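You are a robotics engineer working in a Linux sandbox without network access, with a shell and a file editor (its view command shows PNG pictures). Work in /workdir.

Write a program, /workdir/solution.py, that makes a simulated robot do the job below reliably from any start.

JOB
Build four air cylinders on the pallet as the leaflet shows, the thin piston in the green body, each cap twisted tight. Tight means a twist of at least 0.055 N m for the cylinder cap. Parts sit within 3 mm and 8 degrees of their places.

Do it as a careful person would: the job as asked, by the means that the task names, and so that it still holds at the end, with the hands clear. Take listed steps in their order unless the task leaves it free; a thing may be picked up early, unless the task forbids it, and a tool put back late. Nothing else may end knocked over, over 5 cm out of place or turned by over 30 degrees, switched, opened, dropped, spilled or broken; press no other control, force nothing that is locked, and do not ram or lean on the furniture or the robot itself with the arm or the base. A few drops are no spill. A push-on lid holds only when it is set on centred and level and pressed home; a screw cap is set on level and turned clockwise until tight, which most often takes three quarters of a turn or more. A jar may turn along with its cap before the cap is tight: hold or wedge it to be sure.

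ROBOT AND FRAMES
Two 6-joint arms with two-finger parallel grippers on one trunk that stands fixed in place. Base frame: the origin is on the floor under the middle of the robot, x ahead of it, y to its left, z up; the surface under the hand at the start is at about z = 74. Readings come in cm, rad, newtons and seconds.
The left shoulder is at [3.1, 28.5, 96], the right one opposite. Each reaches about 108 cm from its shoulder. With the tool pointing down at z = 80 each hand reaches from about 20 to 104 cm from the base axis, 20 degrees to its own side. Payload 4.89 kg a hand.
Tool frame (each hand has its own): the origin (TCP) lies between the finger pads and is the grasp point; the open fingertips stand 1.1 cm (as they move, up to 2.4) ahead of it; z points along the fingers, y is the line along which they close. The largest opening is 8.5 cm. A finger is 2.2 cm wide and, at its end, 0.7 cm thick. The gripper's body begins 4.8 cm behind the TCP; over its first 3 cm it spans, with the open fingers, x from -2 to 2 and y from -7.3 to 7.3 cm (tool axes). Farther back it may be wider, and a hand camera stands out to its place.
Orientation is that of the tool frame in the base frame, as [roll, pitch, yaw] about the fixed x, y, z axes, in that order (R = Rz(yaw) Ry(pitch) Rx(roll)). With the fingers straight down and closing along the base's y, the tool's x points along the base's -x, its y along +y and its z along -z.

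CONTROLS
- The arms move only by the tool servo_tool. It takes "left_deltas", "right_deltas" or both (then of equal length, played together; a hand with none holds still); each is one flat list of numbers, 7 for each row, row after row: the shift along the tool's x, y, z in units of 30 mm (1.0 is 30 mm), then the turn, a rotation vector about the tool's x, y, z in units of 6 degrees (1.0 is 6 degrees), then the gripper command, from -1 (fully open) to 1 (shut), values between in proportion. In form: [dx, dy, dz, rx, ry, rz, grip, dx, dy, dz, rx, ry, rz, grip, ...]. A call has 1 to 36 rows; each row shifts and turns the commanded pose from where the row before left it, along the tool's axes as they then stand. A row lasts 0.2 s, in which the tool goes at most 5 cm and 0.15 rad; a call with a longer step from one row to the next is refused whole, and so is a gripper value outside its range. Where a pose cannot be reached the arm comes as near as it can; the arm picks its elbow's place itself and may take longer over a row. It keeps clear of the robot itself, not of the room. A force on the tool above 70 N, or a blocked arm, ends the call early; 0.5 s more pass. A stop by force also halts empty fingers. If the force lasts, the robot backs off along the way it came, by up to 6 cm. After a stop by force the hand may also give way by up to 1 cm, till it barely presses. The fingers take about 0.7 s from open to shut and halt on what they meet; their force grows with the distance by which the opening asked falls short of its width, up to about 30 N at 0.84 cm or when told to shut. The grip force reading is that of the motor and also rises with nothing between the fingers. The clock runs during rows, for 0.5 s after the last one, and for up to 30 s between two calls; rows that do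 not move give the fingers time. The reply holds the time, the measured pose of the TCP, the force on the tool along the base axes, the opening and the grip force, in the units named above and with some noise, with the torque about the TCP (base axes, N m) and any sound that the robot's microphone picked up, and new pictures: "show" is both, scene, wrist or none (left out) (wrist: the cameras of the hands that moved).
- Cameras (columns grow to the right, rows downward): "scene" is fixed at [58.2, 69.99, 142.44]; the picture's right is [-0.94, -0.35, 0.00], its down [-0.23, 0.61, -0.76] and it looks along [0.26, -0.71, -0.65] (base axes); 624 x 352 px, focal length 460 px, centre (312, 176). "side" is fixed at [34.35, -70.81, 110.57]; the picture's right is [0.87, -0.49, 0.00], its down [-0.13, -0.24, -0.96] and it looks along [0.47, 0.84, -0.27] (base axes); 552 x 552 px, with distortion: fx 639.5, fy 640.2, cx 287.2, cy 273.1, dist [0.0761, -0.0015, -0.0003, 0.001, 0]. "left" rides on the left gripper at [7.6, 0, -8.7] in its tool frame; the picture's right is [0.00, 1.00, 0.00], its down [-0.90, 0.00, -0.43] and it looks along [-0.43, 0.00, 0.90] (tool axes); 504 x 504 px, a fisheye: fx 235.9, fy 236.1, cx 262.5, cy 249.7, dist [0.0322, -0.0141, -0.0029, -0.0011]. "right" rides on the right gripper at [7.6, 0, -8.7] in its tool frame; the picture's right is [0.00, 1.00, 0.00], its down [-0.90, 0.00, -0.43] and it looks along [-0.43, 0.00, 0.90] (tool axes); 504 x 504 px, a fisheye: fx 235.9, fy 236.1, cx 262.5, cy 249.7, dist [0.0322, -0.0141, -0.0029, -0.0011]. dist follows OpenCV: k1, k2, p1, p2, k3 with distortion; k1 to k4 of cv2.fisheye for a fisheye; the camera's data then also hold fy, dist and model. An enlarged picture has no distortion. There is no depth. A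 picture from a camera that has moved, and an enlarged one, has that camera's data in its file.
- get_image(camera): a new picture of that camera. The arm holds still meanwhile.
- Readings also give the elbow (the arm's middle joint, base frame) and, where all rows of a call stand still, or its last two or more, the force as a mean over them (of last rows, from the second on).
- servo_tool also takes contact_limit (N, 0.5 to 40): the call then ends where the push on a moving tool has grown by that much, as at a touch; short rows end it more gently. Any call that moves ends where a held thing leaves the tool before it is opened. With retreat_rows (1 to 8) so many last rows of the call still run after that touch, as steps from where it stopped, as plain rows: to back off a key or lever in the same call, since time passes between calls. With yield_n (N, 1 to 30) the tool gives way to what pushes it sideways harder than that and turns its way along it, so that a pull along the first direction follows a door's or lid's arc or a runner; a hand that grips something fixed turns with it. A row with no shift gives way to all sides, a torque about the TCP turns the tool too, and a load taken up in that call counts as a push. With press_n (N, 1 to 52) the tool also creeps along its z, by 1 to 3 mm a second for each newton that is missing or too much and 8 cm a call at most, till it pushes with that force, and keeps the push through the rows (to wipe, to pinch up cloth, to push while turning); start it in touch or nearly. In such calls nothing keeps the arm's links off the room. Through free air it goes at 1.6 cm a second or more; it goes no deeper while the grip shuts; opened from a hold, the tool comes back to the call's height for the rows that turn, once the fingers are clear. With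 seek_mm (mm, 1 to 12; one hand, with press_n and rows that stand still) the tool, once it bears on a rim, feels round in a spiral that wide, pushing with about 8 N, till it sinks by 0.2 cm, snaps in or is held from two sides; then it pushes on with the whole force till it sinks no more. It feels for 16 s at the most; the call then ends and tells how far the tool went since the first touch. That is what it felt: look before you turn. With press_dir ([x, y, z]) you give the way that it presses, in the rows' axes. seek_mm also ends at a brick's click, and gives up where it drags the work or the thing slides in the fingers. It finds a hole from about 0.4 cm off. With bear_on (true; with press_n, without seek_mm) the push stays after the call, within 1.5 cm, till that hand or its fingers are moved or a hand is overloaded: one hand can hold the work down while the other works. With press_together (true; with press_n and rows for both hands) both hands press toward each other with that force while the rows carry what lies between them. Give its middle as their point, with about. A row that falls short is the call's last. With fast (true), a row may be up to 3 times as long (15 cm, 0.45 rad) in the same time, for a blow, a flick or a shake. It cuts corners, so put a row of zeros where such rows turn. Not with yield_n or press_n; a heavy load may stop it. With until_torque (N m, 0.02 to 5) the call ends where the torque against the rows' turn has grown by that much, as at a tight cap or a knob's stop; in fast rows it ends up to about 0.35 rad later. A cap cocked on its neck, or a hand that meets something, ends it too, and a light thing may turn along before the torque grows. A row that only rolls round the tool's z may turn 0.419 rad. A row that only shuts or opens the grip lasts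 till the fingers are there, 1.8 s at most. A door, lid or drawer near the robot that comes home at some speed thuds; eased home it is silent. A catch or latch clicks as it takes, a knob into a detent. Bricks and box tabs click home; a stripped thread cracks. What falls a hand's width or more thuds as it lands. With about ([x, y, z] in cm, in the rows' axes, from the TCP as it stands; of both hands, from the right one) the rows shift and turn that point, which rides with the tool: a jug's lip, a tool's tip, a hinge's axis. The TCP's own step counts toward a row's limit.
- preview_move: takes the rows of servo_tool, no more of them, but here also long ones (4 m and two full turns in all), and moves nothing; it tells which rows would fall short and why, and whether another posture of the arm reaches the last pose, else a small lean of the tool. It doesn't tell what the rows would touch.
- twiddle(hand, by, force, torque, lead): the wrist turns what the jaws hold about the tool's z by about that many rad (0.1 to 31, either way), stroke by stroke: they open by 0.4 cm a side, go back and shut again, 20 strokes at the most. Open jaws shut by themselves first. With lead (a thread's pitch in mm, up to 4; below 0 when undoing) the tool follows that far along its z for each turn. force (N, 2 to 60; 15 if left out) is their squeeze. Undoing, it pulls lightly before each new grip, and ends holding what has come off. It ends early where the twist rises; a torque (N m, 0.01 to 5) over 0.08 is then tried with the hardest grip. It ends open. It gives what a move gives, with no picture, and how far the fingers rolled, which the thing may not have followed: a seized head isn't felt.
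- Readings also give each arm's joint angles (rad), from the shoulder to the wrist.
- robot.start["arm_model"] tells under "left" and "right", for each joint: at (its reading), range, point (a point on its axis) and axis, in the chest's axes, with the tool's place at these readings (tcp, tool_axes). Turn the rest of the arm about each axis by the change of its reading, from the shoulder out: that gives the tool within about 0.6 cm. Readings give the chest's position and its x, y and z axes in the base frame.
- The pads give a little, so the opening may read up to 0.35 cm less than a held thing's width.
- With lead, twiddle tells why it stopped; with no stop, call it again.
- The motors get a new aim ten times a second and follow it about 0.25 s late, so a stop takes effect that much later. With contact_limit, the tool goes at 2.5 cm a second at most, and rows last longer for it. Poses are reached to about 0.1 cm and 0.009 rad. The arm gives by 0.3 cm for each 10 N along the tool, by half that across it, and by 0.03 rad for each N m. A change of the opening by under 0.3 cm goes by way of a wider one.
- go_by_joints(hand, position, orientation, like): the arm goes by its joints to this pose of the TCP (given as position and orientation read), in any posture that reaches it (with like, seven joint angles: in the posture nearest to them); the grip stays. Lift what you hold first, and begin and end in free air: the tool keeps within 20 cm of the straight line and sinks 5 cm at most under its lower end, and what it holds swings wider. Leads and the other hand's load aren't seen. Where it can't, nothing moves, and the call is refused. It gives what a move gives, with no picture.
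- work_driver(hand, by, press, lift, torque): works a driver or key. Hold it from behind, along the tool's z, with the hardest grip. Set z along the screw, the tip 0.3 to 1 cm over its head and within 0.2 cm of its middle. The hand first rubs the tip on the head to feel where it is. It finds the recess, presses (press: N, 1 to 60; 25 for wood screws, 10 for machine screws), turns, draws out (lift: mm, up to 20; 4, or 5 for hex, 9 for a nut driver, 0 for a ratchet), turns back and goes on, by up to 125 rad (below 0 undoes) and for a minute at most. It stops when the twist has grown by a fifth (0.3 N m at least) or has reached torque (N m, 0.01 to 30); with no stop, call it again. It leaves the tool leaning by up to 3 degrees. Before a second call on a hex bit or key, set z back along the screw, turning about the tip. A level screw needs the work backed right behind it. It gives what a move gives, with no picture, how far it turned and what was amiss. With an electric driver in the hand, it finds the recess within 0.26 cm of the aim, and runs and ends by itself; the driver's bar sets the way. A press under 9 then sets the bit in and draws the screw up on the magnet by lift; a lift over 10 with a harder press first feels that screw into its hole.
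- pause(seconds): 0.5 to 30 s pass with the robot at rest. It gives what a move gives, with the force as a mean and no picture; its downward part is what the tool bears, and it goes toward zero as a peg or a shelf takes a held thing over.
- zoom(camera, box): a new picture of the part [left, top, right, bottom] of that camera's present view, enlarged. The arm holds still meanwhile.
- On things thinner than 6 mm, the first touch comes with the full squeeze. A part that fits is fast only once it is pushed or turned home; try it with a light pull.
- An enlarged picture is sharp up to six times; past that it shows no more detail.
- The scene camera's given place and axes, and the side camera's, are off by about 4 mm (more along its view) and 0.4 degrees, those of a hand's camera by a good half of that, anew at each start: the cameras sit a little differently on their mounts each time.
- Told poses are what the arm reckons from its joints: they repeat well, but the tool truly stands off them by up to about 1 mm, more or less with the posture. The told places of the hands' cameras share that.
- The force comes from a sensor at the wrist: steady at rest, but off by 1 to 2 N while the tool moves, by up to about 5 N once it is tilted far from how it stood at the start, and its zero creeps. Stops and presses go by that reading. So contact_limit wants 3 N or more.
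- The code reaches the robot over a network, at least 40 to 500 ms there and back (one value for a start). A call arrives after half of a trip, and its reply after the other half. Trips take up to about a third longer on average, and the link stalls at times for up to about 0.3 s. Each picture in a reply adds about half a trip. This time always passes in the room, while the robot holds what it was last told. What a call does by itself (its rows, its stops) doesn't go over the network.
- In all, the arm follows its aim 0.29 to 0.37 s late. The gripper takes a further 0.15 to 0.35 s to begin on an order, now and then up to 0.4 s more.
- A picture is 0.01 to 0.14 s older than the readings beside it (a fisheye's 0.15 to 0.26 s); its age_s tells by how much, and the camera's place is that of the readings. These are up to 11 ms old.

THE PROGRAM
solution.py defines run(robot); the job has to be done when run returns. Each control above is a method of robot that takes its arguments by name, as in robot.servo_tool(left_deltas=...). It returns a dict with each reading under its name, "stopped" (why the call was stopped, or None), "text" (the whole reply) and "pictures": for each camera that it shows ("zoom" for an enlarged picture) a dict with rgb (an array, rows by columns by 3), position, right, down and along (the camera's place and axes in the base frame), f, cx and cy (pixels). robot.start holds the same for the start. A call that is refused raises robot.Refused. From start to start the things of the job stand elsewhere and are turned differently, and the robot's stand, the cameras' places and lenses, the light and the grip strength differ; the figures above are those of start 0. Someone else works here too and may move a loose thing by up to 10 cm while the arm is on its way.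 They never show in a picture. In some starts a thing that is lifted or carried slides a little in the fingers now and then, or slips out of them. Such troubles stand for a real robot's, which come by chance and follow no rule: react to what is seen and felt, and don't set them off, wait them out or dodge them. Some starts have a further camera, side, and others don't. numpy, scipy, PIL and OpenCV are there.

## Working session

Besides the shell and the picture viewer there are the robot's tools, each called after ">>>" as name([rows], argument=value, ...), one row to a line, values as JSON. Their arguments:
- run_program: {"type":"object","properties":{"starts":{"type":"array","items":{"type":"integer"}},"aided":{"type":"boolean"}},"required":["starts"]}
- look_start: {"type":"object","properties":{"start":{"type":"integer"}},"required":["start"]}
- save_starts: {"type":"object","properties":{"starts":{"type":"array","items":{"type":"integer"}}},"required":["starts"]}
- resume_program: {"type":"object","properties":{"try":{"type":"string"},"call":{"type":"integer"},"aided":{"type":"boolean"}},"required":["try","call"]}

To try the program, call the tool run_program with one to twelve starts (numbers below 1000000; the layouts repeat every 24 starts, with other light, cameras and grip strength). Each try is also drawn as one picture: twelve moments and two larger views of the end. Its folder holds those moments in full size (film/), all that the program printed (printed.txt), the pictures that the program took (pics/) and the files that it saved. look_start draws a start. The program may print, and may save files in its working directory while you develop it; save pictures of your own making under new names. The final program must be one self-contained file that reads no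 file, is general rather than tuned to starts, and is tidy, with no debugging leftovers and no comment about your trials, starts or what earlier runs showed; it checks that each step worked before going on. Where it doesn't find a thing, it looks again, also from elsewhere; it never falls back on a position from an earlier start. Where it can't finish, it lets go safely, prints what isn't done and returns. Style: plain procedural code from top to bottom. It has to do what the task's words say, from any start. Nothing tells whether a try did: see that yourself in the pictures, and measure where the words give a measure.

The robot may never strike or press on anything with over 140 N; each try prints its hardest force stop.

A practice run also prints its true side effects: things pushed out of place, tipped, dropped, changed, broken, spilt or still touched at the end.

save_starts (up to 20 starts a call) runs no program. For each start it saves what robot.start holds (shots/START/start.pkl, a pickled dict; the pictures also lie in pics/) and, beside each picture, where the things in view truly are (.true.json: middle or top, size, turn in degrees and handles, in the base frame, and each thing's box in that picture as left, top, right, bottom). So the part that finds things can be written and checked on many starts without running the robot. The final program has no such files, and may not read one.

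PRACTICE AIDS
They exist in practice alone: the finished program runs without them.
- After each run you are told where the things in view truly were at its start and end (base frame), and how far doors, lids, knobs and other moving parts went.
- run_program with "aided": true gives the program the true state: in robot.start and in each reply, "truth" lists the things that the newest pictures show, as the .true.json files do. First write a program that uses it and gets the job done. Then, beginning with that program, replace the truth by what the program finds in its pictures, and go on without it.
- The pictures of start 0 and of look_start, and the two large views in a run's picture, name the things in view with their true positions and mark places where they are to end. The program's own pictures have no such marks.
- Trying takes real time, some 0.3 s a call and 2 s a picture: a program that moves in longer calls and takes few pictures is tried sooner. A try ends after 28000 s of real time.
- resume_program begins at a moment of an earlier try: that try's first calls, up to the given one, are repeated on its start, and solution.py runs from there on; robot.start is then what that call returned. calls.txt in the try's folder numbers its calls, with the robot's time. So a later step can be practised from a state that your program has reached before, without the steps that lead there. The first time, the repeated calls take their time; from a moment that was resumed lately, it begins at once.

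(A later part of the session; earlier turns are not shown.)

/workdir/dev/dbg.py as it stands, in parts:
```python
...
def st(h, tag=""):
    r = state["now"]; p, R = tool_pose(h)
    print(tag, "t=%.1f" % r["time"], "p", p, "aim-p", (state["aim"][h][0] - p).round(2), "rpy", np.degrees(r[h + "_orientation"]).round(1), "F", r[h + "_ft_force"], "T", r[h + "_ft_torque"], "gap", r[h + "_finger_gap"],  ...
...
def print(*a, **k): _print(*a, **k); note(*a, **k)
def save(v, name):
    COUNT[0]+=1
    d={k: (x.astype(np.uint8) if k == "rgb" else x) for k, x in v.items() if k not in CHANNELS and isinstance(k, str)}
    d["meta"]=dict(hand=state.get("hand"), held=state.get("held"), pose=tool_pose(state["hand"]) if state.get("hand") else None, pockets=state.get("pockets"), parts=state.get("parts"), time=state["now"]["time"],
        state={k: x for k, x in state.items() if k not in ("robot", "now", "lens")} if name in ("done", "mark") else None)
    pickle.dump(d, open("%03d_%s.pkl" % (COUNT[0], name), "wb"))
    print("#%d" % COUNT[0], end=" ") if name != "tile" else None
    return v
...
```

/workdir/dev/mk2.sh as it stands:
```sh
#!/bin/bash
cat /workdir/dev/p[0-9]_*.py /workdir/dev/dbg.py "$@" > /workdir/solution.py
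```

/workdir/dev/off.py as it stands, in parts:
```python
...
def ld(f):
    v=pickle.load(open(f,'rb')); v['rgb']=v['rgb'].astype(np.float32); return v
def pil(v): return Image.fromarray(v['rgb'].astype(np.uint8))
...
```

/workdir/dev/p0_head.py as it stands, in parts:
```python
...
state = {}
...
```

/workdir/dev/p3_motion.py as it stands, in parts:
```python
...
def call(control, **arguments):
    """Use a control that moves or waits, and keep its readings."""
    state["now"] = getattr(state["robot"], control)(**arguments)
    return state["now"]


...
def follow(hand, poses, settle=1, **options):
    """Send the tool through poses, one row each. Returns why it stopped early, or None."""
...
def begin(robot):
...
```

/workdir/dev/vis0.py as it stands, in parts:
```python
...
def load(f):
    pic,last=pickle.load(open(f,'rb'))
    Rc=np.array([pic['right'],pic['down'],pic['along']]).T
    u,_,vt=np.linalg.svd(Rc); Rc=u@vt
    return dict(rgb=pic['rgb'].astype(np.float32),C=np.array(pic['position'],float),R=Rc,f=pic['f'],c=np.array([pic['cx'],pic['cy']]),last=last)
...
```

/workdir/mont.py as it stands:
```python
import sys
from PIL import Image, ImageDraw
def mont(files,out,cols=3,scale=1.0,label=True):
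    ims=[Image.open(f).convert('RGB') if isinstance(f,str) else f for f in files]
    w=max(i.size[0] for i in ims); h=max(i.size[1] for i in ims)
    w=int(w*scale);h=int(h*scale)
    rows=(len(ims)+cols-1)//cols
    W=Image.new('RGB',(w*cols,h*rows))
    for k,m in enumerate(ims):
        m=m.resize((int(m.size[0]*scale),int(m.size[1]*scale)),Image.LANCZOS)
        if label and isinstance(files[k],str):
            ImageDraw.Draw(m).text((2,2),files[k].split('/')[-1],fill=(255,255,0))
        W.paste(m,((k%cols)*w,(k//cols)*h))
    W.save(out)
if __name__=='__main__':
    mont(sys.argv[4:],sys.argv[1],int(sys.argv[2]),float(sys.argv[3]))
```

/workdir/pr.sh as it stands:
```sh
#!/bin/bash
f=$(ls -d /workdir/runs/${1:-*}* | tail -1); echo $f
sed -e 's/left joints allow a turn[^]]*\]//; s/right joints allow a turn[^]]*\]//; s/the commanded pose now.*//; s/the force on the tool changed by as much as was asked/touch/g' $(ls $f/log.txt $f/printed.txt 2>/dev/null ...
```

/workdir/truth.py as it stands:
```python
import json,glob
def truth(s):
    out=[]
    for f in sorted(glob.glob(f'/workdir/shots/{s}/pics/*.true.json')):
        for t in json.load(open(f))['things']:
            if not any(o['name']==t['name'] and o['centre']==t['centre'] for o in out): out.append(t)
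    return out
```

```bash
cd /workdir; cat dev/p6_steps.py dev/p7_run.py dev/dbg.py dev/e17.py dev/off.py
```

```text
def overview(ys):
    """Pictures of the table from above, two from each of these places along it."""
    views = []
    for y in ys:
        hand = "left" if y > 0 else "right"
        use(hand)
        set_gap(hand, 8.5)
        axes = tool_axes(0, 5)
        travel(hand, np.array([76, y, 114]) - axes @ CAMERA_PLACE, axes)
        views += [look(hand, np.array([x, y, TABLE]), 15) for x in (70, 93)]
    note("overview", ys, [save(v, "tile") and 0 for v in views][0])
    return views


def locate_pallet(views):
    """Find the pallet, which way round it stands, and so its pockets. Returns whether it was found."""
    plan = plan_view(views, PALLET_TOP)
    position, axes, share = find_pallet(plan)
    contrasts = [label_contrast(plan, position, axes @ turned(a)) for a in (0, np.pi)]
    note("pallet", position, "%.2f" % share, np.round(contrasts, 2))
    if share < 0.45 or max(contrasts) < 2 * min(contrasts):
        return False
    axes = axes @ turned(np.pi * np.argmax(contrasts))
    state["pallet"] = (position, axes)
    for pocket in state["pockets"]:
        pocket["place"] = position + axes @ [*pocket["seat"], 0]
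    return True


def survey():
    """Find the pallet, the parts still needed and the obstacles; look again from elsewhere for what is missing."""
    views = []
    for ys in ((38, 14, -10, -32), (-42, -21, 2, 26, 46)):
        views += overview(ys)
        if not locate_pallet(views):
            continue
        needed = [kind for p in state["pockets"] for kind in p["wanted"][len(p["contents"]):]]
        state["leaflets"], state["parts"] = find_leaflets(views), []
        for kind in PARTS:
            if kind in needed:
                state["parts"] += find_parts(views, kind, state["parts"])[:needed.count(kind)]
        state["fixed"] = np.vstack([state["leaflets"], find_others(views, state["parts"])])
        note("parts", " ".join("%s(%.0f,%.0f)" % (p["kind"][:4], *p["foot"][:2]) for p in state["parts"]))
        if len(state["parts"]) == len(needed):
            break
    if not state["pallet"]:
        raise Trouble("the pallet was not found")


def grip_height(kind):
    return PARTS[kind][0] - GRIPS[family(kind)][1]


def mouth_of(pocket):
    """The middle of the opening that takes a pocket's next part."""
    height = PARTS[pocket["wanted"][0]][0] - POCKET_DEPTH if pocket["contents"] else 0
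    return np.array([*pocket["place"][:2], PALLET_TOP + height])


def plan_carry(kind, start, goal, steepest):
    """The hand and lean that best serve a part at both places: (room, hand, tilt, first yaw, second yaw)."""
    plans, gap = [], 2 * PARTS[kind][1] + 1.2
    for hand in SIDES:
        for tilt in np.arange(0, steepest + 1, 2.5):
            first, yaw = best_yaw(hand, start + grip_height(kind) * UP, tilt, gap)
            second, end_yaw = best_yaw(hand, goal + grip_height(kind) * UP, tilt, gap, -25 * (kind == "cap"))
            least = min(first, second)
            merit = least + 0.2 * (first + second) - 0.02 * tilt + 0.002 * SIDES[hand] * (start[1] + goal[1])
            plans.append((merit, (least, hand, tilt, yaw, end_yaw)))
            if least >= 1.5:
                break
    return max(plans, key=lambda plan: plan[0])[1]


def free_spot():
    """A free place on the table before the pallet, where both hands reach."""
    middle, posts = state["pallet"][0], obstacles()
    places = np.array([middle[0] - 13, middle[1], TABLE]) + grid(1.0, 3, 22, 0)
    apart = (np.linalg.norm(places[:, None, :2] - posts[:, :2], axis=2) - posts[:, 2]).min(axis=1)
    return places[np.argmax(np.minimum(apart, 6) - 0.05 * np.abs(places[:, 1]))]


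def pick(hand, part, yaw, tilt):
    """Take a part from the table and lift it."""
    kind, foot = part["kind"], part["foot"]
    height, radius, _ = PARTS[kind]
    width = GRIPS[family(kind)][0]
    lift = grip_height(kind) * UP
    set_gap(hand, 2 * radius + 1.2)
    travel(hand, *tip_pose(foot + lift + HOVER * UP, yaw, tilt, width))
    for reach, above in ((1.0, height - lift[2] + 1.0), (0.2, 0.0)):
        view = look(hand, foot + 0.7 * height * UP, radius + reach + 0.9)
        foot, _, share = fit_part([view], kind, foot, np.eye(3), reach, (1, 1, 0.1, 1e-4, 1e-4))
        note("  see", kind, foot, "%.2f" % share, save(view, "pick") and "")
        foot[2] = TABLE
        if share < LEAST_SHARE[family(kind)]:
            state["parts"] = [p for p in state["parts"] if p is not part]
            raise Trouble(f"the {kind} is not where it was")
        part["foot"] = foot
        aim, goal = state["aim"][hand], tip_pose(foot + lift + above * UP, yaw, tilt, width)
        if follow(hand, line(aim, goal, 0.5 if above else 0.3), contact_limit=4):
            note("  touch", tool_pose(hand)[0] - goal[0], reading(hand, "ft_force"))
            if np.linalg.norm(tool_pose(hand)[0] - goal[0]) > 0.2:
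                raise Trouble(f"the hand touched something on its way to the {kind}")
    position, axes = tool_pose(hand)
    gap = set_gap(hand, max(width - 1.0, 0))
    note("  gap", gap, reading(hand, "gripper_force"), "err", position - goal[0])
    state["parts"] = [p for p in state["parts"] if p is not part]
    if abs(gap - width) > 0.25:
        raise Trouble(f"the fingers missed the {kind}")
    state["held"] = {"kind": kind, "foot": axes.T @ (foot - position) * [1, 0, 1], "axes": axes.T}
    move(hand, position + HOVER * UP, step=1.2)


def held_foot(hand):
    position, axes = tool_pose(hand)
    return position + axes @ state["held"]["foot"]


def see_held(hand, view):
    """Measure how the part sits in the fingers, and hide it in the picture."""
    held = state["held"]
    height, radius, _ = PARTS[held["kind"]]
    position, axes = tool_pose(hand)
    foot, upright, share = fit_part([view], held["kind"], held_foot(hand), axes @ held["axes"], 0.2,
                                    (0.15, 0.1, 0.15, 0.03, 0.03))
    note("  held", foot - held_foot(hand), np.degrees(upright[:2, 2]).round(1), "%.2f" % share, "gap", view["gap"], end="")
    if share < LEAST_SHARE[family(held["kind"])]:
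        raise Trouble(f"the {held['kind']} does not sit right in the fingers")
    held.update(foot=axes.T @ (foot - position), axes=axes.T @ upright)
    top = 0.45 if "piston" in held["kind"] else height
    outline = foot + np.vstack([ring("", radius + 0.06, z)[1] for z in (-0.03, top)]) @ upright.T
    cv2.fillConvexPoly(view["hidden"], cv2.convexHull(np.rint(project(view, outline)).astype(np.int32)), 255)


def see_mouth(view, pocket, reach):
    """Measure the middle of the opening that takes a pocket's next part."""
    mouth, spread = mouth_of(pocket), (1, 1, 0.05, 1e-4, 1e-4)
    if pocket["contents"]:
        height = PARTS[pocket["wanted"][0]][0] * UP
        place, _, share = fit_part([view], pocket["wanted"][0], mouth - height, np.eye(3), reach, spread)
        place = place + height
    else:
        place, _ = best_shift(view, pocket_model, mouth, np.eye(3), grid(0.04, reach, reach, 0), 0.04)
        place, _, share = fit_model([view], pocket_model, place, np.eye(3), [*spread, 1e-4])
    note("  mouth", place - mouth, "%.2f" % share)
    if share < 0.5:
        raise Trouble("the pocket is not where it was")
    pocket["place"] = np.array([*place[:2], PALLET_TOP])
    return place


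def bring_over(hand, point):
    """Bring the foot of the held part down to a point, each time by the same way, so that the arm's error repeats."""
    goal, axes = state["aim"][hand][0] + point - held_foot(hand), state["aim"][hand][1]
    way = np.array([[-0.3, -0.3, 0.5]] * 2 + [[0, 0, 0.5]] * 2 + [[0, 0, 0.25], [0, 0, 0]])
    for gain in (1.0, 0.6, 0.6):
        if follow(hand, line(state["aim"][hand], (goal + 0.5 * UP, axes), 0.8) + [(goal + w, axes) for w in way], settle=0):
            raise Trouble("the hand was stopped over the pocket")
        miss = held_foot(hand) - point
        note("  miss", miss, end="")
        if np.linalg.norm(miss[:2]) < 0.03:
            break
        goal = goal - gain * miss


def let_go(hand):
    set_gap(hand, float(reading(hand, "finger_gap")) + 1.0)
    state["held"] = None
    rise(hand, HOVER)


def sink(hand, mouth, least, most):
    """Lower the held part into an opening, feeling for it where the part meets the rim. Returns whether it went in."""
    bring_over(hand, mouth + 0.15 * UP)
    lower(hand, most + 0.15)
    note("\n  sunk", held_foot(hand) - mouth, reading(hand, "ft_force"))
    if mouth[2] - held_foot(hand)[2] < least:
        stopped = follow(hand, [state["aim"][hand]], settle=3, press_n=7, seek_mm=3, press_dir=downward(hand))
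        note("  sought", held_foot(hand) - mouth, reading(hand, "ft_force"), stopped, extra(state["now"]))
    return mouth[2] - held_foot(hand)[2] > least


def is_seated(hand, pocket, layer):
    """Look whether the part of a layer sits in its place in a pocket."""
    kind, height = pocket["wanted"][layer], PARTS[pocket["wanted"][0]][0]
    foot = pocket["place"] + ([0, BORE_FLOOR, BORE_FLOOR + PISTON_HEAD, height - CAP_SKIRT][layer] - POCKET_DEPTH) * UP
    view = look(hand, pocket["place"] + (height - POCKET_DEPTH) * UP, 3.2)
    note("", save(view, "done") and "", end="")
    if layer in (1, 2):
        spins = np.arange(16) * np.pi / 8 if kind == "spring" else [0]
        score = max(best_shift(view, top_model(kind), foot, turned(a), grid(0.04, 0.3, 0.3, 0), 0.04)[1] for a in spins)
        note("  seated %.2f" % score)
        return score > 0.38
    place, axes, share = fit_part([view], kind, foot, np.eye(3), 0.5, (1, 1, 0.5, 0.05, 0.05))
    note("  seated", place - foot, np.degrees(axes[:2, 2]).round(1), "%.2f" % share)
    if share < 0.45 or axes[2, 2] < np.cos(0.05) or not -0.15 < place[2] - foot[2] < 0.22:
        return False
    pocket["place"] = np.array([*place[:2], PALLET_TOP])
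    return True


def insert(hand, pocket, yaw, tilt):
    """Put the held part into a pocket or into the body there."""
    kind = state["held"]["kind"]
    least, most = {"body": (POCKET_DEPTH - 0.2, POCKET_DEPTH + 0.3), "cap": (CAP_SKIRT - 0.15, CAP_SKIRT + 0.3)}.get(
        family(kind), (0.4, grip_height(kind) + 0.2))
    axes = tool_axes(yaw, tilt)
    travel(hand, mouth_of(pocket) + HOVER * UP - axes @ state["held"]["foot"], axes)
    for attempt in range(4):
        view = look(hand, (mouth_of(pocket) + held_foot(hand)) / 2 + 0.5 * UP, 3.2 if attempt else 4.2)
        note("", save(view, "ins") and "", end="")
        see_held(hand, view)
        mouth = see_mouth(view, pocket, 0.25 if attempt else 0.9)
        if attempt and sink(hand, mouth, least, most):
            break
        move(hand, state["aim"][hand][0] + mouth + (2.2 if kind == "cap" else 0.8) * UP - held_foot(hand), step=1.0)
    else:
        raise Trouble(f"the {kind} would not go in")
    if kind == "cap":
        bear(hand, mouth_of(pocket), 6)
        bear(hand, mouth_of(pocket), 6, 25)
    elif family(kind) != "body":
        rise(hand, 0.1)
    let_go(hand)
    if not is_seated(hand, pocket, len(pocket["contents"])):
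        raise Trouble(f"the {kind} is not seen in its place")
    pocket["contents"].append(kind)


def set_down(hand, spot, yaw, tilt):
    """Stand the held part on the table."""
    kind, axes = state["held"]["kind"], tool_axes(yaw, tilt)
    travel(hand, spot + HOVER * UP - axes @ state["held"]["foot"], axes)
    lower(hand, HOVER + 1)
    state["parts"].append({"kind": kind, "foot": np.array([*held_foot(hand)[:2], TABLE])})
    let_go(hand)


def load_on(hand, point):
    """The force on the tool (N), and last the torque on it about the upright through a point (N m)."""
    force, lever = reading(hand, "ft_force"), (tool_pose(hand)[0] - point) / 100
    return np.append(force, (reading(hand, "ft_torque") + np.cross(lever, force))[2])


def bear(hand, middle, force, degrees=0, ease=0):
    """Press straight down, shifted by ease, and turn clockwise about the upright through middle."""
    aim, axes = state["aim"][hand]
    turns = [turned(-a) for a in np.linspace(0, np.radians(degrees), max(int(degrees / 2.5), 4) + 1)[1:]]
    poses = [(middle + turn @ (aim + ease - middle), turn @ axes) for turn in turns]
    stopped = follow(hand, poses, settle=0, press_n=force, press_dir=downward(hand))
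    note("  bear", force, degrees, tool_pose(hand)[0].round(2), load_on(hand, middle), stopped or "")


def hover(point, gap, sweep=0):
    """Bring the better placed hand over a point, with room to turn by sweep. Returns that hand."""
    plans = [(*best_yaw(hand, point, tilt, gap, sweep), hand, tilt) for hand in SIDES for tilt in range(0, 36, 5)]
    least, yaw, hand, tilt = max(plans, key=lambda p: p[0] - 0.03 * p[3] + 0.2 * (p[2] == state["hand"]))
    note("hover", point.round(1), "%.1f" % least, yaw, hand, tilt)
    use(hand)
    set_gap(hand, gap)
    travel(hand, *tip_pose(point + HOVER * UP, yaw, tilt, gap))
    return hand


def tighten(pocket):
    """Turn a cap home with the fingertips on its top: their push keeps the body from turning along."""
    hand = hover(mouth_of(pocket) + CAP_RISE * UP, 2.3, -60)
    if not is_seated(hand, pocket, 3):
        raise Trouble("the cap is not seen in its place")
    top, axes = mouth_of(pocket) + CAP_RISE * UP, state["aim"][hand][1]
    move(hand, top + 0.7 * UP - axes @ [1.1 * (axes[2, 0] < -0.05), 0, tip_depth(2.3)], step=1.5)
    zero = np.mean([load_on(hand, top) for _ in range(3) if call("pause", seconds=0.5)], axis=0)
    start = tool_pose(hand)[0]
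    if not lower(hand, 1.2):
        raise Trouble("the fingertips found no cap")
    note("  zero", zero, "touch", tool_pose(hand)[0] - start + 0.7 * UP)
    twists = []
    for force, degrees in ((18, 0), (33, 0), (46, 0), (46, 25)) + ((46, 8.75),) * 4:
        bear(hand, top, force, degrees, GIVE[0] * (load_on(hand, top) - zero)[:3] * [1, 1, 0])
        twists.append((load_on(hand, top) - zero)[3])
    rise(hand, HOVER)
    note("  twists", np.array(twists))
    if np.median(twists[3:]) < TWIST:
        raise Trouble("the cap did not come tight")
    if not is_seated(hand, pocket, 3):
        raise Trouble("the cap is not seen in its place")
    pocket["tight"] = True


def add_part(pocket, layer):
    """Fetch a part and put it in, by way of the table where no one hand serves both places."""
    kind = pocket["wanted"][layer]
    if not any(p["kind"] == kind for p in state["parts"]) and is_seated(hover(mouth_of(pocket), 8.5), pocket, layer):
        return pocket["contents"].append(kind)
    for _ in range(2):
        part = max((p for p in state["parts"] if p["kind"] == kind), key=lambda p: p["foot"][1], default=None)
        if part is None:
            raise Trouble(f"no {kind} was found")
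        plan, spot = plan_carry(kind, part["foot"], mouth_of(pocket), 22.5), None
        if plan[0] < 0.8:
            detour = plan_carry(kind, part["foot"], free_spot(), 40)
            if min(detour[0], plan_carry(kind, free_spot(), mouth_of(pocket), 22.5)[0]) > plan[0] + 0.3:
                plan, spot = detour, free_spot()
        least, hand, tilt, yaw, end_yaw = plan
        note("ADD", kind, part["foot"][:2].round(1), "->", mouth_of(pocket)[:2].round(1), "room %.1f" % least, hand, "tilt", tilt, "yaws", yaw, end_yaw, "via", spot, "t", state["now"]["time"])
        if least < -0.3:
            raise Trouble(f"the {kind} cannot be reached")
        use(hand)
        pick(hand, part, yaw, tilt)
        if spot is None:
            return insert(hand, pocket, end_yaw, tilt)
        set_down(hand, spot, end_yaw, tilt)
    raise Trouble(f"the {kind} cannot be brought to its pocket")


def recover():
    """After a failed step: go up, and stand what the hand still holds on the table."""
    hand, held = state["hand"], state["held"]
    if held and abs(reading(hand, "finger_gap") - GRIPS[family(held["kind"])][0]) < 0.3:
        rise(hand, max(0, CARRY_HEIGHT - 2 - tool_pose(hand)[0][2]))
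        spot, tilt = free_spot(), np.degrees(np.arcsin(-state["aim"][hand][1][2, 0]))
        set_down(hand, spot, best_yaw(hand, spot + UP, tilt, 5.2)[1], tilt)
    else:
        state["held"] = None
        set_gap(hand, max(float(reading(hand, "finger_gap")), 5.2))
        rise(hand, max(0, CARRY_HEIGHT - 2 - tool_pose(hand)[0][2]))


def persist(step, *arguments):
    """Do a step; after trouble look at the whole table anew and try it again. Returns whether it was done."""
    for attempt in range(4):
        try:
            if state["troubled"]:
                recover()
                survey()
                state["troubled"] = False
            step(*arguments)
            return True
        except (Trouble, state["robot"].Refused) as trouble:
            print(f"Trouble: {trouble}.")
            note("", snap("trouble"), "t", state["now"]["time"])
            state["troubled"] = True
    return False


def prepare():
    for hand in SIDES:
        use(hand)
        for y in (20, 12, 28):
            travel(hand, np.array([60, y * SIDES[hand], 102.0]), tool_axes(0, 0))
            if calibrate(hand):
                break
    survey()


def run(robot):
    begin(robot)
    persist(prepare)
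    for layer in range(4):
        for pocket in sorted(state["pockets"], key=lambda p: -p["place"][1]):
            if len(pocket["contents"]) == layer and persist(add_part, pocket, layer) and layer == 3:
                persist(tighten, pocket)
    note("", survey() or "")
    persist(park, state["hand"])
    for pocket in state["pockets"]:
        print(pocket["contents"], pocket.get("tight"))


import pickle
np.set_printoptions(precision=3, suppress=True, linewidth=200)
def extra(r):
    return " | ".join(l for l in r["text"].split("\n") if not l.startswith(("time", "left_", "right_", "chest")))[:420]
def st(h, tag=""):
    r = state["now"]; p, R = tool_pose(h)
    print(tag, "t=%.1f" % r["time"], "p", p, "aim-p", (state["aim"][h][0] - p).round(2), "rpy", np.degrees(r[h + "_orientation"]).round(1), "F", r[h + "_ft_force"], "T", r[h + "_ft_torque"], "gap", r[h + "_finger_gap"], "gf", r[h + "_gripper_force"], extra(r))
COUNT=[0]
LOG = open("log.txt", "w")
_print = print
def note(*a, **k): _print(*[x for x in a if not (isinstance(x, str) and x == "")], **k, file=LOG, flush=True)
def print(*a, **k): _print(*a, **k); note(*a, **k)
def save(v, name):
    COUNT[0]+=1
    d={k: (x.astype(np.uint8) if k == "rgb" else x) for k, x in v.items() if k not in CHANNELS and isinstance(k, str)}
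    d["meta"]=dict(hand=state.get("hand"), held=state.get("held"), pose=tool_pose(state["hand"]) if state.get("hand") else None, pockets=state.get("pockets"), parts=state.get("parts"), time=state["now"]["time"],
        state={k: x for k, x in state.items() if k not in ("robot", "now", "lens")} if name in ("done", "mark") else None)
    pickle.dump(d, open("%03d_%s.pkl" % (COUNT[0], name), "wb"))
    print("#%d" % COUNT[0], end=" ") if name != "tile" else None
    return v
def snap(name):
    for c in ("scene",):
        r = state["robot"].get_image(camera=c); COUNT[0]+=1
        cv2.imwrite("%03d_%s_%s.png" % (COUNT[0], name, c), r["pictures"][c]["rgb"][..., ::-1])
    return "#%d" % COUNT[0]
def truths():
    out = []
    for c in ("scene", "left", "right"):
        for t in state["robot"].get_image(camera=c).get("truth", []):
            if not any(o["name"] == t["name"] and o["centre"] == t["centre"] for o in out): out.append(t)
    return out
def tfind(name, P, cam="left"):
    T = state["robot"].get_image(camera=cam)["truth"]
    t = min([t for t in T if name in t["name"]], key=lambda t: np.linalg.norm(np.array(t["centre"][:2]) - P[:2]))
    return t
def restore(robot, run, pkl, call_no=None):
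    "set the state up as it was when a view was saved (resumed runs)"
    import re
    begin(robot)
    m = pickle.load(open("/workdir/runs/%s/%s" % (run, pkl), "rb"))["meta"]
    for k in m.get("state", {}): state[k] = m["state"][k]
    return m
def topple(kind, t0, t1, spot, yaw_pick=None):
    part=max((p for p in state['parts'] if p['kind']==kind and not p.get('down')),key=lambda p:-p['foot'][0])
    plans=[(*best_yaw(h,spot+UP,t1,5.2),h,best_yaw(h,part['foot']+UP,t0,2*PARTS[kind][1]+1.2)) for h in SIDES]
    least,yaw,h,(l0,y0)=max(plans,key=lambda p:min(p[0],p[3][0]))
    note('TOPPLE',kind,part['foot'],spot,least,yaw,h,l0,y0)
    use(h); pick(h,part,y0,t0); set_down(h,spot,yaw,t1); state['parts'][-1]['down']=True
    note(' joints',state['now'][h+'_joint angles'] if h+'_joint angles' in state['now'] else list(state['now'].keys()))
def run(robot):
    begin(robot); prepare()
    for kind,t0,t1,spot in (('wide piston',25,-65,None),('spring',20,-65,None),('thin piston',25,-65,None),('orange body',20,-65,None),('cap',35,-68,None),('spring',20,-65,'pal'),('wide piston',25,-65,'pal2'),('silver body',20,-65,None)):
        p,A=state['pallet']
        s=free_spot() if spot is None else p+A@[[-3.5,0,0],[3,-1,0]][spot=='pal2']
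        try: topple(kind,t0,t1,s)
        except Trouble as t: print(t); recover()
    down=[p for p in state['parts'] if p.get('down')]
    overview((38,14,-10,-32)); overview((-42,-21,2,26,46))
    for p in down:
        place=p['foot'].copy()
        for a in (-7,7):
            h=hover(place+[0,a,6],8.5); v=look(h,place+UP,7); v['truth']=robot.get_image(camera=h).get('truth'); v['kind']=p['kind']; v['place']=place; save(v,'stray')
    save(look(h,place,7),'mark'); snap('end')
import pickle,sys,os,glob
_d=os.path.dirname(os.path.abspath(__file__))
for _f in sorted(glob.glob(_d+'/p[0-9]_*.py')): exec(compile(open(_f).read(),_f,'exec'))
np.set_printoptions(precision=3, suppress=True, linewidth=200)
from PIL import Image
sys.path.insert(0,_d+'/..')
from mont import mont
def lv(f,h,mount=None,toolframe=False):
    pic,last=pickle.load(open(f,'rb')); mp,ma=mount or (CAMERA_PLACE,CAMERA_AXES)
    p,R=np.array(last[h+'_position']),Rotation.from_euler('xyz',last[h+'_orientation']).as_matrix()
    if toolframe: p,R=np.zeros(3),np.eye(3)
    return dict(rgb=pic['rgb'].astype(np.float32),eye=p+R@mp,axes=R@ma,f=pic['f'],centre=np.array([pic['cx'],pic['cy']]),gap=last[h+'_finger_gap'],last=last,p=p,R=R)
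def mountof(D,h,gs=(5,2)):
    r=mount_from_fingers([lv(f'{D}/fing_{h}_{g}.pkl',h,toolframe=True) for g in gs]); return r[:2],r[2]
def draw(v,model,p,R,scale=1):
    im=cv2.resize(v['rgb'].astype(np.uint8),None,fx=scale,fy=scale)
    for name,pts,U,N in placed(v,model,p,R):
        if not len(U): continue
        o,s=find_edges(channel(v,name),U,N,2)
        for u,a,b in zip(U,o,s): cv2.circle(im,tuple(int(round(c)) for c in (u+.5)*scale-.5),1,(0,255,0) if abs(a)<1.3 and b>.9 else (255,0,255),-1)
    return Image.fromarray(im)
def ld(f):
    v=pickle.load(open(f,'rb')); v['rgb']=v['rgb'].astype(np.float32); return v
def pil(v): return Image.fromarray(v['rgb'].astype(np.uint8))
from truth import truth
def oldtiles(s):
    D=f'/workdir/runs/008_start{s}'; M={h:mountof(D,h)[0] for h in ('left','right')}; V=[]
    for f in sorted(glob.glob(D+'/tile*.pkl')):
        h='right' if '_-19' in f else 'left'; v=lv(f,h,M[h]); v['hidden']=finger_mask(v,v['p'],v['R'],v['gap']); V.append(v)
    return V

def tiles(s):
    if s<24: return oldtiles(s)
    return [ld(f) for f in sorted(glob.glob(f'/workdir/runs/018_start{s}/tile*.pkl'))]
SS=(24,25,2,27,28,29,6,31,32,33,10,11)
```

```bash
cd /workdir; ./pr.sh 025_start49 200 | tail -70; echo; tail -40 runs/025_start49/calls.txt | cut -c1-260
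```

```text
/workdir/runs/025_start49
calib left [-0.109  0.062 -0.144] 0.9775641025641025
calib right [ 0.031 -0.271  0.251] 0.9775641025641025
overview (38, 14, -10, -32) 0
pallet [85.65  10.533 78.04 ] 0.95 [0.3  0.01]
parts oran(75,33) oran(67,35) gree(93,34) cap(70,-7) cap(74,26) cap(88,-18) cap(74,-18) silv(82,25) wide(86,31) wide(73,6) wide(65,3) thin(64,14) spri(83,-11) spri(69,26) spri(92,-10) spri(68,13)
TOPPLE wide piston [65.04   2.931 74.   ] [74.65  -0.467 74.   ] 1.5 -110 left 1.5 0
#9   see wide piston [65.119  3.014 74.006] 1.00
#10   see wide piston [65.086  2.991 74.015] 0.99
  gap 0.74 33.6 err [0.056 0.039 0.019]
 joints [0.691, 1.419, 0.0, 0.328, 1.119, 2.594, -0.867]
TOPPLE spring [67.618 13.258 74.   ] [73.65  16.533 74.   ] 0.9915703683303103 -120 left 1.5 0
  travel left [67.2 13.3 80.9] ways [-8.6 -8.6 -8.7 -8.7]
glide failed left None [67.163 13.258 80.868] [73.05 -3.56 87.47] [-0.763  0.998  1.849] left hand out of reach, approached as far as the arm can: row 4 (row 4: joint 3 at its end (1 is at the shoulde
the left hand did not arrive (out of reach)
TOPPLE thin piston [63.552 14.051 74.   ] [73.65  16.533 74.   ] 0.9915703683303103 -120 left 1.5 0
  travel left [63.  14.1 81.4] ways [-6.6 -6.7 -6.7 -6.8]
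glide failed left None [62.979 14.051 81.411] [72.78 -3.22 87.52] [-0.681  1.064  1.874] left hand out of reach, approached as far as the arm can: row 2 (row 2: joint 3 at its end (1 is at the shoulde
the left hand did not arrive (out of reach)
TOPPLE orange body [67.142 35.077 74.   ] [73.65  16.533 74.   ] 0.9915703683303103 -120 left 1.5 60
  travel left [66.9 34.7 81.1] ways [-6.8 -6.9 -6.9 -6.8]
glide failed left None [66.945 34.736 81.101] [69.82 -2.22 95.44] [-1.106  0.293  2.68 ] 
the left hand did not arrive (out of reach)
TOPPLE cap [70.219 -6.994 74.   ] [73.65  16.533 74.   ] 0.7270829702985941 -120 left 1.5 0
  travel left [69.5 -7.  80.2] ways [-14.8 -14.8 -14.9 -15.6]
glide failed left None [69.502 -6.994 80.165] [69.79 -2.13 95.3 ] [-0.512  1.208  1.901] left hand out of reach, approached as far as the arm can: row 2 (row 2: joint 3 at its end (1 is at the shoulde
the left hand did not arrive (out of reach)
TOPPLE spring [67.618 13.258 74.   ] [82.154 10.703 78.04 ] 1.5 -105 left 1.5 0
  travel left [67.2 13.3 80.9] ways [-7.6 -7.6 -7.7 -8.5]
glide failed left None [67.163 13.258 80.868] [69.73 -1.93 95.27] [-0.724  1.034  1.753] left hand out of reach, approached as far as the arm can: row 2 (row 2: joint 3 at its end (1 is at the shoulde
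the left hand did not arrive (out of reach)
TOPPLE wide piston [73.36   5.862 74.   ] [88.598  9.39  78.04 ] 1.5 -115 left 1.5 0
  travel left [72.8  5.9 81.4] ways [-11.8 -11.9 -11.9 -11.6]
glide failed left None [72.787  5.862 81.411] [69.66 -1.86 95.46] [-0.651  1.094  1.797] left hand out of reach, approached as far as the arm can: row 2 (row 2: joint 3 at its end (1 is at the shoulde
the left hand did not arrive (out of reach)
TOPPLE silver body [81.543 24.537 74.   ] [73.65  16.533 74.   ] 0.9915703683303103 -120 left 1.5 -70
  travel left [81.4 24.9 81.1] ways [-0.4 -0.5 -0.5 -0.6]
#11   see silver body [81.572 24.567 73.965] 0.79
#12   see silver body [81.553 24.575 73.958] 0.71
  gap 4.02 29.6 err [-0.078  0.015  0.059]
 joints [0.529, 0.977, 0.0, 1.433, 2.395, 2.704, -1.559]
  travel left [ 84.3  38.  106. ] ways [-14.4 -14.3  -7.9  -4.8]
glide failed left stopped in row 2 (left hand): the arm was blocked (forearm on something outside); the commanded pose is now the measured one [ 84.329  38.    105.995] [92.49 15.04 85.57] [-1.455 -0.

37 74.0 s servo_tool
38 75.6 s servo_tool
39 83.3 s servo_tool
40 87.2 s servo_tool
41 89.3 s servo_tool
42 91.1 s servo_tool
43 93.2 s servo_tool
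44 94.9 s servo_tool
45 97.1 s servo_tool
46 98.4 s servo_tool
47 100.5 s servo_tool
48 101.7 s servo_tool
49 103.9 s servo_tool
50 105.1 s servo_tool
51 107.1 s servo_tool
52 108.1 s servo_tool
53 109.3 s servo_tool
54 110.7 s servo_tool
55 111.9 s servo_tool
56 114.0 s servo_tool
57 115.3 s servo_tool
58 117.3 s servo_tool
59 118.5 s servo_tool
60 120.7 s servo_tool
61 121.9 s servo_tool
62 123.9 s servo_tool
63 125.2 s servo_tool
64 130.7 s servo_tool
65 130.9 s zoom
66 132.7 s servo_tool
67 132.9 s zoom
68 135.7 s servo_tool
69 137.7 s servo_tool
70 139.3 s servo_tool
71 145.0 s servo_tool
72 148.4 s servo_tool
73 150.4 s servo_tool
74 152.2 s servo_tool
75 154.2 s servo_tool
76 157.1 s servo_tool
```

```bash
cd /workdir; python -c "
import pickle,glob
f=glob.glob('shots/*/start.pkl')[0]
s=pickle.load(open(f,'rb'))
print(f, s.keys())
import json
print(json.dumps(s['arm_model'],default=str)[:3000])
"; ls runs/025_start49 | head -80; ./pr.sh 025_start53 200 | tail -50
```

```text
shots/3/start.pkl dict_keys(['stopped', 'text', 'time', 'left_position', 'left_orientation', 'left_ft_force', 'left_ft_torque', 'left_finger_gap', 'left_gripper_force', 'left_joint angles', 'left_elbow', 'right_position', 'right_orientation', 'right_ft_force', 'right_ft_torque', 'right_finger_gap', 'right_gripper_force', 'right_joint angles', 'right_elbow', 'chest position', 'chest axes', 'pictures', 'arm_model'])
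{"left": {"at": [-0.18815, 0.13963, 0.0, 1.5783, 1.71793, 1.57027, -0.18884], "range": [[-2.96706, 2.96706], [-1.65806, 1.95477], [0.0, 0.0], [0.03491, 2.86234], [-1.15192, 4.76475], [-2.96706, 2.96706], [-3.05433, 3.05433]], "point": [[6.0, 42.0, 0.0], [8.58, 28.44, 0.0], [8.58, 28.44, 0.0], [11.94, 42.42, 42.09], [50.03, 49.67, 36.34], [52.41, 37.19, 36.34], [62.23, 39.06, 26.34]], "axis": [[0.0, 0.0, -1.0], [-0.187, 0.9824, 0.0], [0.0, 0.0, 0.0], [-0.187, 0.9824, 0.0], [0.187, -0.9824, 0.0], [0.9824, 0.187, 0.0001], [-0.0001, 0.0004, 1.0]], "slides": [false, false, false, false, false, false, false], "tcp": [62.23, 39.05, 12.14], "tool_axes": [[-1.0, 0.0007, -0.0001], [0.0007, 1.0, -0.0004], [0.0001, -0.0004, -1.0]]}, "right": {"at": [0.19705, 0.14451, 0.0, 1.61356, 1.7579, 1.57062, 0.19635], "range": [[-2.96706, 2.96706], [-1.65806, 1.95477], [0.0, 0.0], [0.03491, 2.86234], [-1.15192, 4.76475], [-2.96706, 2.96706], [-3.05433, 3.05433]], "point": [[6.0, -42.0, 0.0], [3.3, -28.47, 0.0], [3.3, -28.47, 0.0], [11.86, -40.12, 42.06], [49.63, -32.58, 34.76], [47.15, -20.12, 34.76], [56.95, -18.16, 24.76]], "axis": [[0.0, 0.0, 1.0], [-0.1958, 0.9807, 0.0], [0.0, 0.0, 0.0], [-0.1958, 0.9807, 0.0], [0.1958, -0.9807, 0.0], [-0.9807, -0.1958, 0.0], [-0.0001, 0.0002, -1.0]], "slides": [false, false, false, false, false, false, false], "tcp": [56.95, -18.16, 10.56], "tool_axes": [[-1.0, -0.0007, 0.0001], [-0.0007, 1.0, 0.0002], [-0.0001, 0.0002, -1.0]]}}
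001_tile.pkl
002_tile.pkl
003_tile.pkl
004_tile.pkl
005_tile.pkl
006_tile.pkl
007_tile.pkl
008_tile.pkl
009_pick.pkl
010_pick.pkl
011_pick.pkl
012_pick.pkl
calls.txt
film
film.png
log.txt
pics
printed.txt
solution.py
 joints [0.044, 0.867, 0.0, 1.791, 2.758, 0.438, 1.676]
TOPPLE spring [60.056  3.793 74.   ] [66.874  6.84  74.   ] 1.1057701778169395 -90 left 1.5 0
#11   see spring [60.005  3.841 74.02 ] 0.82
#12   see spring [59.999  3.848 74.027] 0.86
  gap 1.47 21.6 err [-0.054  0.032  0.042]
 joints [0.627, 1.283, 0.0, 0.56, 0.946, 2.395, -0.534]
TOPPLE thin piston [ 77.531 -12.179  74.   ] [ 68.874 -16.16   74.   ] 1.1907080017377307 -35 right 1.5 0
#13   see thin piston [ 77.581 -12.108  74.017] 1.00
#14   see thin piston [ 77.568 -12.13   74.019] 0.95
  gap 0.77 22.9 err [-0.006 -0.     0.029]
  travel right [ 72.1 -18.4  78.1] ways [0.2 0.2 0.1 0.1]
 joints [-0.03, 1.286, 0.0, 0.527, 0.756, 1.047, 0.274]
TOPPLE orange body [70.361 19.091 74.   ] [70.874 -3.16  74.   ] 0.9880498793634593 -115 left 1.5 5
#15   see orange body [70.335 19.149 73.974] 0.84
#16   see orange body [70.326 19.152 73.968] 0.74
  gap 3.96 21.6 err [-0.014 -0.038 -0.011]
 joints [0.747, 1.267, 0.0, 0.635, 1.328, 2.613, -0.92]
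TOPPLE cap [ 61.857 -11.193  74.   ] [69.874 24.84  74.   ] 1.0181167596352765 -105 left 1.5 0
  travel left [ 61.1 -11.2  80.2] ways [-13.2 -13.3 -13.3 -14.6]
glide failed left None [ 61.14  -11.193  80.165] [68.69 -6.75 87.51] [-0.53   1.157  1.977] left hand out of reach, approached as far as the arm can: row 5 (row 5: joint 3 at its end (1 is at the shou
the left hand did not arrive (out of reach)
TOPPLE spring [ 68.059 -23.485  74.   ] [77.389  2.515 78.04 ] 1.5 -110 left 1.5 -15
  travel left [ 67.6 -23.4  80.9] ways [-19.4 -19.4 -19.5 -20.7]
glide failed left None [ 67.62  -23.367  80.868] [68.53 -6.63 87.47] [-0.659  1.127  1.588] left hand out of reach, approached as far as the arm can: row 2 (row 2: joint 3 at its end (1 is at the shou
the left hand did not arrive (out of reach)
TOPPLE wide piston [80.788 16.112 74.   ] [83.954  2.123 78.04 ] 1.5 -120 left 1.5 -85
  travel left [80.7 16.7 81.4] ways [-0.4 -0.5 -0.5 -1.8]
#17   see wide piston [80.786 16.117 73.999] 1.00
#18   see wide piston [80.802 16.15  74.02 ] 1.00
  gap 0.77 23.0 err [ 0.058 -0.04   0.009]
 joints [0.616, 1.34, 0.0, 0.492, 1.639, 2.7, -1.36]
TOPPLE silver body [75.204 31.02  74.   ] [69.874 24.84  74.   ] 1.3373867372625154 -110 left 1.5 65
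  travel left [75.  30.7 81.1] ways [-13.8 -13.8 -11.9  -7.3]
glide failed left None [75.037 30.663 81.101] [66.53 15.59 92.69] [-1.075  0.396  2.602] 
the left hand did not arrive (out of reach)
  travel left [ 84.3  38.  106. ] ways [-6.  -6.  -3.2 -0. ]
overview (38, 14, -10, -32) 0
  travel left [ 84.3   2.  106. ] ways [-0.9 -1.  -1.  -1.1]
overview (-42, -21, 2, 26, 46) 0
hover [66.  -7.1 80. ] 1.5 0 left 0
#37 hover [66.   6.9 80. ] 1.5 0 left 0
#38 hover [66.8 -0.3 80. ] 1.5 0 left 0
#39 hover [66.8 13.7 80. ] 1.5 0 left 0
#40 hover [ 69.  -23.2  80. ] 1.5 -35 left 5
#41 hover [69.  -9.2 80. ] 1.5 0 left 0
#42 hover [ 70.8 -10.2  80. ] 1.5 0 left 0
#43 hover [70.8  3.8 80. ] 1.5 0 left 0
#44 hover [84. -5. 80.] 1.5 0 left 5
#45 hover [84.  9. 80.] 1.5 0 left 0
#46 #47 
```

```bash
cd /workdir
sed -n 25,42p runs/025_start49/calls.txt
cat > dev/e18.py <<'E'
def run(robot):
    begin(robot)
    print(robot.start["text"])
    st("left", "start")
    r = robot.preview_move(left_deltas=[0,0,0,0,0,0,0.4])
    print("PREVIEW", r["text"])
    p = robot.start["left_position"]; o = robot.start["left_orientation"]
    try:
        r = call("go_by_joints", hand="left", position=p, orientation=o, like=robot.start["left_joint angles"])
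        print("GBJ", r["text"])
    except robot.Refused as e:
        print("refused", e)
    state["grip"]["left"] = 0.4
    follow("left", [state["aim"]["left"]]); st("left", "still")
    print(state["now"]["text"])
E
dev/mk2.sh dev/e18.py
```

```text
25 42.9 s zoom
26 43.2 s zoom
27 46.4 s servo_tool
28 46.6 s zoom
29 46.9 s zoom
30 60.0 s servo_tool
31 62.4 s servo_tool
32 67.0 s servo_tool
33 67.2 s zoom
34 69.2 s servo_tool
35 69.4 s zoom
36 71.7 s servo_tool
37 74.0 s servo_tool
38 75.6 s servo_tool
39 83.3 s servo_tool
40 87.2 s servo_tool
41 89.3 s servo_tool
42 91.1 s servo_tool
```

```bash
cd /workdir; cat > dev/t20.py <<'E'
from off import *
fs=sorted(glob.glob('/workdir/runs/025_start53/*_stray.pkl'))
ims=[]
for f in fs:
    v=ld(f); ims.append(pil(v))
    print(os.path.basename(f), v['kind'], v['place'], v['f'], v['eye'])
W=Image.new('RGB',(5*400,800))
for i,im in enumerate(ims): W.paste(im.resize((400,400)),((i//2)*400,(i%2)*400))
W.save('/workdir/m.png')
v=ld(fs[0]); 
for t in v['truth'] or []: print(t)
E
cd dev; python t20.py | cut -c1-330
```

```text
037_stray.pkl wide piston [65.955 -0.142 74.   ] 589.4 [58.556 -7.175 93.309]
038_stray.pkl wide piston [65.955 -0.142 74.   ] 590.2 [58.516  6.9   93.219]
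039_stray.pkl spring [66.831  6.745 74.   ] 586.4 [59.396 -0.185 93.209]
040_stray.pkl spring [66.831  6.745 74.   ] 582.0 [59.358 13.809 93.164]
041_stray.pkl thin piston [ 68.981 -16.2    74.   ] 465.6 [ 62.401 -18.499  92.586]
042_stray.pkl thin piston [ 68.981 -16.2    74.   ] 587.2 [61.494 -9.057 93.214]
043_stray.pkl orange body [70.78 -3.23 74.  ] 592.4 [ 63.305 -10.133  93.229]
044_stray.pkl orange body [70.78 -3.23 74.  ] 587.2 [63.395  3.897 93.249]
045_stray.pkl wide piston [83.951  2.037 74.   ] 567.5 [75.752 -4.953 92.539]
046_stray.pkl wide piston [83.951  2.037 74.   ] 584.2 [76.498  9.113 93.204]
{'name': 'assembly pallet', 'centre': [80.9, 2.9, 76.0], 'size': [12.2, 17.6, 4.1], 'yaw': 5.0, 'tilt': 0, 'foot_top_z': [74.0, 78.1]}
{'name': 'wide-bore cylinder body', 'centre': [70.1, -4.6, 76.0], 'size': [4.0, 4.0, 2.5], 'yaw': 155.0, 'tilt': 90, 'foot_top_z': [73.4, 78.6]}
{'name': 'wide piston', 'centre': [83.2, 0.4, 78.8], 'size': [2.0, 2.0, 2.1], 'yaw': -57.0, 'tilt': 109, 'foot_top_z': [77.2, 80.4]}
{'name': 'coil spring', 'centre': [68.1, -23.4, 74.7], 'size': [1.5, 1.5, 1.4], 'yaw': 111.0, 'tilt': 0, 'foot_top_z': [74.0, 75.4]}
{'name': 'narrow-bore cylinder body', 'centre': [62.2, 26.2, 75.1], 'size': [4.0, 4.0, 2.2], 'yaw': -82.0, 'tilt': 0, 'foot_top_z': [74.0, 76.2]}
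{'name': 'thin piston', 'centre': [70.4, -17.3, 74.6], 'size': [1.6, 1.6, 2.1], 'yaw': -121.0, 'tilt': 103, 'foot_top_z': [73.5, 75.8]}
{'name': 'coil spring', 'centre': [69.6, 13.2, 74.7], 'size': [1.5, 1.5, 1.4], 'yaw': -32.0, 'tilt': 0, 'foot_top_z': [74.0, 75.4]}
{'name': 'wide-bore cylinder body', 'centre': [75.2, 31.0, 75.2], 'size': [4.0, 4.0, 2.5], 'yaw': 93.0, 'tilt': 0, 'foot_top_z': [74.0, 76.5]}
{'name': 'wide piston', 'centre': [84.4, 26.9, 75.0], 'size': [2.0, 2.0, 2.1], 'yaw': -3.0, 'tilt': 0, 'foot_top_z': [74.0, 76.1]}
{'name': 'coil spring', 'centre': [66.9, 6.1, 74.8], 'size': [1.5, 1.5, 1.4], 'yaw': -5.0, 'tilt': 90, 'foot_top_z': [73.7, 75.8]}
{'name': 'wide-bore cylinder body', 'centre': [77.4, 23.6, 75.2], 'size': [4.0, 4.0, 2.5], 'yaw': 131.0, 'tilt': 0, 'foot_top_z': [74.0, 76.5]}
{'name': 'wide piston', 'centre': [65.8, -2.0, 74.7], 'size': [2.0, 2.0, 2.1], 'yaw': -121.0, 'tilt': 109, 'foot_top_z': [73.3, 76.1]}
{'name': 'coil spring', 'centre': [71.2, -9.0, 74.7], 'size': [1.5, 1.5, 1.4], 'yaw': 157.0, 'tilt': 0, 'foot_top_z': [74.0, 75.4]}
{'name': 'cylinder cap', 'centre': [61.8, -11.2, 74.4], 'size': [4.0, 4.0, 0.8], 'yaw': 119.0, 'tilt': 0, 'foot_top_z': [74.0, 74.8]}
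{'name': 'cylinder cap', 'centre': [96.8, -24.2, 74.4], 'size': [4.0, 4.0, 0.8], 'yaw': 53.0, 'tilt': 0, 'foot_top_z': [74.0, 74.8]}
{'name': 'cylinder cap', 'centre': [63.4, 19.9, 74.4], 'size': [4.0, 4.0, 0.8], 'yaw': -171.0, 'tilt': 0, 'foot_top_z': [74.0, 74.8]}
```

>>> resume_program(try="025_start49", call=43)

```text
start 49: the program ran to its end; ended at 97 s after 5 calls; force stops 0; side effects: none; picture: runs/026_start49/film.png
truly, at the start (base frame, cm): assembly pallet middle [85.7, 10.6, 76.0], turned -3.0 degrees; wide-bore cylinder body middle [75.2, 32.5, 75.2], turned -64.0 degrees; wide piston middle [85.9, 31.2, 75.0], turned -42.0 degrees; coil spring middle [67.6, 13.2, 74.7], turned 140.0 degrees; narrow-bore cylinder body middle [93.5, 33.9, 75.1], turned 77.0 degrees; thin piston middle [63.6, 14.1, 75.0], turned -126.0 degrees; coil spring middle [91.7, -10.4, 74.7], turned 96.0 degrees; wide-bore cylinder body middle [81.6, 24.6, 75.2], turned 54.0 degrees; wide piston middle [65.1, 3.0, 75.0], turned 25.0 degrees; coil spring middle [68.5, 25.6, 74.7], turned 67.0 degrees; wide-bore cylinder body middle [67.1, 35.1, 75.2], turned -53.0 degrees; wide piston middle [73.3, 5.9, 75.0], turned 46.0 degrees; coil spring middle [83.5, -11.1, 74.7], turned 8.0 degrees; cylinder cap middle [73.6, 25.6, 74.4], turned 82.0 degrees; cylinder cap middle [70.2, -7.0, 74.4], turned -175.0 degrees; cylinder cap middle [88.2, -17.9, 74.4], turned -131.0 degrees
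truly, at the end (base frame, cm): assembly pallet middle [85.7, 10.6, 76.0], turned -3.0 degrees; wide-bore cylinder body middle [75.2, 32.5, 75.2], turned -64.0 degrees; wide piston middle [85.9, 31.2, 75.0], turned -42.0 degrees; coil spring middle [67.6, 13.2, 74.7], turned 140.0 degrees; narrow-bore cylinder body middle [93.5, 33.9, 75.1], turned 77.0 degrees; thin piston middle [63.6, 14.1, 75.0], turned -126.0 degrees; coil spring middle [91.7, -10.4, 74.7], turned 96.0 degrees; wide-bore cylinder body middle [81.6, 24.6, 75.2], turned 54.0 degrees; wide piston middle [73.8, -2.4, 74.7], turned 6.0 degrees; coil spring middle [68.5, 25.6, 74.7], turned 67.0 degrees; wide-bore cylinder body middle [67.1, 35.1, 75.2], turned -53.0 degrees; wide piston middle [73.3, 5.9, 75.0], turned 46.0 degrees; coil spring middle [83.5, -11.1, 74.7], turned 8.0 degrees; cylinder cap middle [73.6, 25.6, 74.4], turned 82.0 degrees; cylinder cap middle [70.2, -7.0, 74.4], turned -175.0 degrees; cylinder cap middle [88.2, -17.9, 74.4], turned -131.0 degrees
]
right_position: [52.03, -35.91, 104.09]
right_orientation: [3.14, 0.003, 3.142]
right_ft_force: [-0.2, 0.2, 0.6]
right_mean force: [-0.06, 0.27, 0.62]
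right_ft_torque: [-0.04, -0.02, -0.01]
right_finger_gap: 8.5
right_gripper_force: 0.1
right_joint angles: [-0.162, -0.082, 0.0, 1.913, 1.833, 1.569, -0.162]
right_elbow: [2.6, -40.69, 138.41]
left joints allow a turn about the tool's z of: [2.094, -3.84]
chest position: [-0.01, -0.0, 96.01]
chest axes: [[1.0, 0.0, 0.0], [0.0, 1.0, 0.0], [0.0, 0.0, 1.0]]
start t=93.2 p [73.26 -4.22 79.51] aim-p [0. 0. 0.] rpy [-179.8  -65.1   69.9] F [2.6, -4.8, -1.0] T [0.41, 0.13, 0.55] gap 2.73 gf 0.1 left joints allow a turn about the tool's z of: [2.094, -3.84]
PREVIEW every row is in reach
GBJ time: 95.1
left_position: [73.26, -4.22, 79.51]
left_orientation: [-3.138, -1.136, 1.22]
left_ft_force: [2.7, -4.9, -1.0]
left_ft_torque: [0.4, 0.14, 0.56]
left_finger_gap: 2.73
left_gripper_force: 0.0
left_joint angles: [0.691, 1.419, 0.0, 0.328, 1.119, 2.594, -0.867]
left_elbow: [37.91, 14.7, 102.39]
right_position: [52.03, -35.91, 104.09]
right_orientation: [3.14, 0.003, 3.142]
right_ft_force: [-0.3, 0.1, 0.6]
right_ft_torque: [-0.02, -0.04, -0.02]
right_finger_gap: 8.5
right_gripper_force: 0.0
right_joint angles: [-0.162, -0.082, 0.0, 1.913, 1.833, 1.569, -0.162]
right_elbow: [2.6, -40.69, 138.41]
chest position: [-0.01, -0.0, 96.01]
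chest axes: [[1.0, 0.0, 0.0], [0.0, 1.0, 0.0], [0.0, 0.0, 1.0]]
still t=97.0 p [73.26 -4.22 79.51] aim-p [0. 0. 0.] rpy [-179.8  -65.1   69.9] F [2.7, -5.2, -1.4] T [0.48, 0.11, 0.57] gap 2.54 gf 0.1 left joints allow a turn about the tool's z of: [2.094, -3.84]
time: 97.0
left_position: [73.26, -4.22, 79.51]
left_orientation: [-3.138, -1.136, 1.22]
left_ft_force: [2.7, -5.2, -1.4]
left_mean force: [2.42, -4.98, -0.93]
left_ft_torque: [0.48, 0.11, 0.57]
left_finger_gap: 2.54
left_gripper_force: 0.1
left_joint angles: [0.691, 1.419, 0.0, 0.328, 1.119, 2.594, -0.867]
left_elbow: [37.91, 14.7, 102.39]
right_position: [52.03, -35.91, 104.09]
right_orientation: [3.14, 0.003, 3.142]
right_ft_force: [-0.2, 0.1, 0.3]
right_mean force: [-0.08, 0.24, 0.5]
right_ft_torque: [-0.02, -0.03, -0.03]
right_finger_gap: 8.5
right_gripper_force: 0.0
right_joint angles: [-0.162, -0.082, 0.0, 1.913, 1.833, 1.569, -0.162]
right_elbow: [2.6, -40.69, 138.41]
left joints allow a turn about the tool's z of: [2.094, -3.84]
chest position: [-0.01, -0.0, 96.01]
chest axes: [[1.0, 0.0, 0.0], [0.0, 1.0, 0.0], [0.0, 0.0, 1.0]]
```

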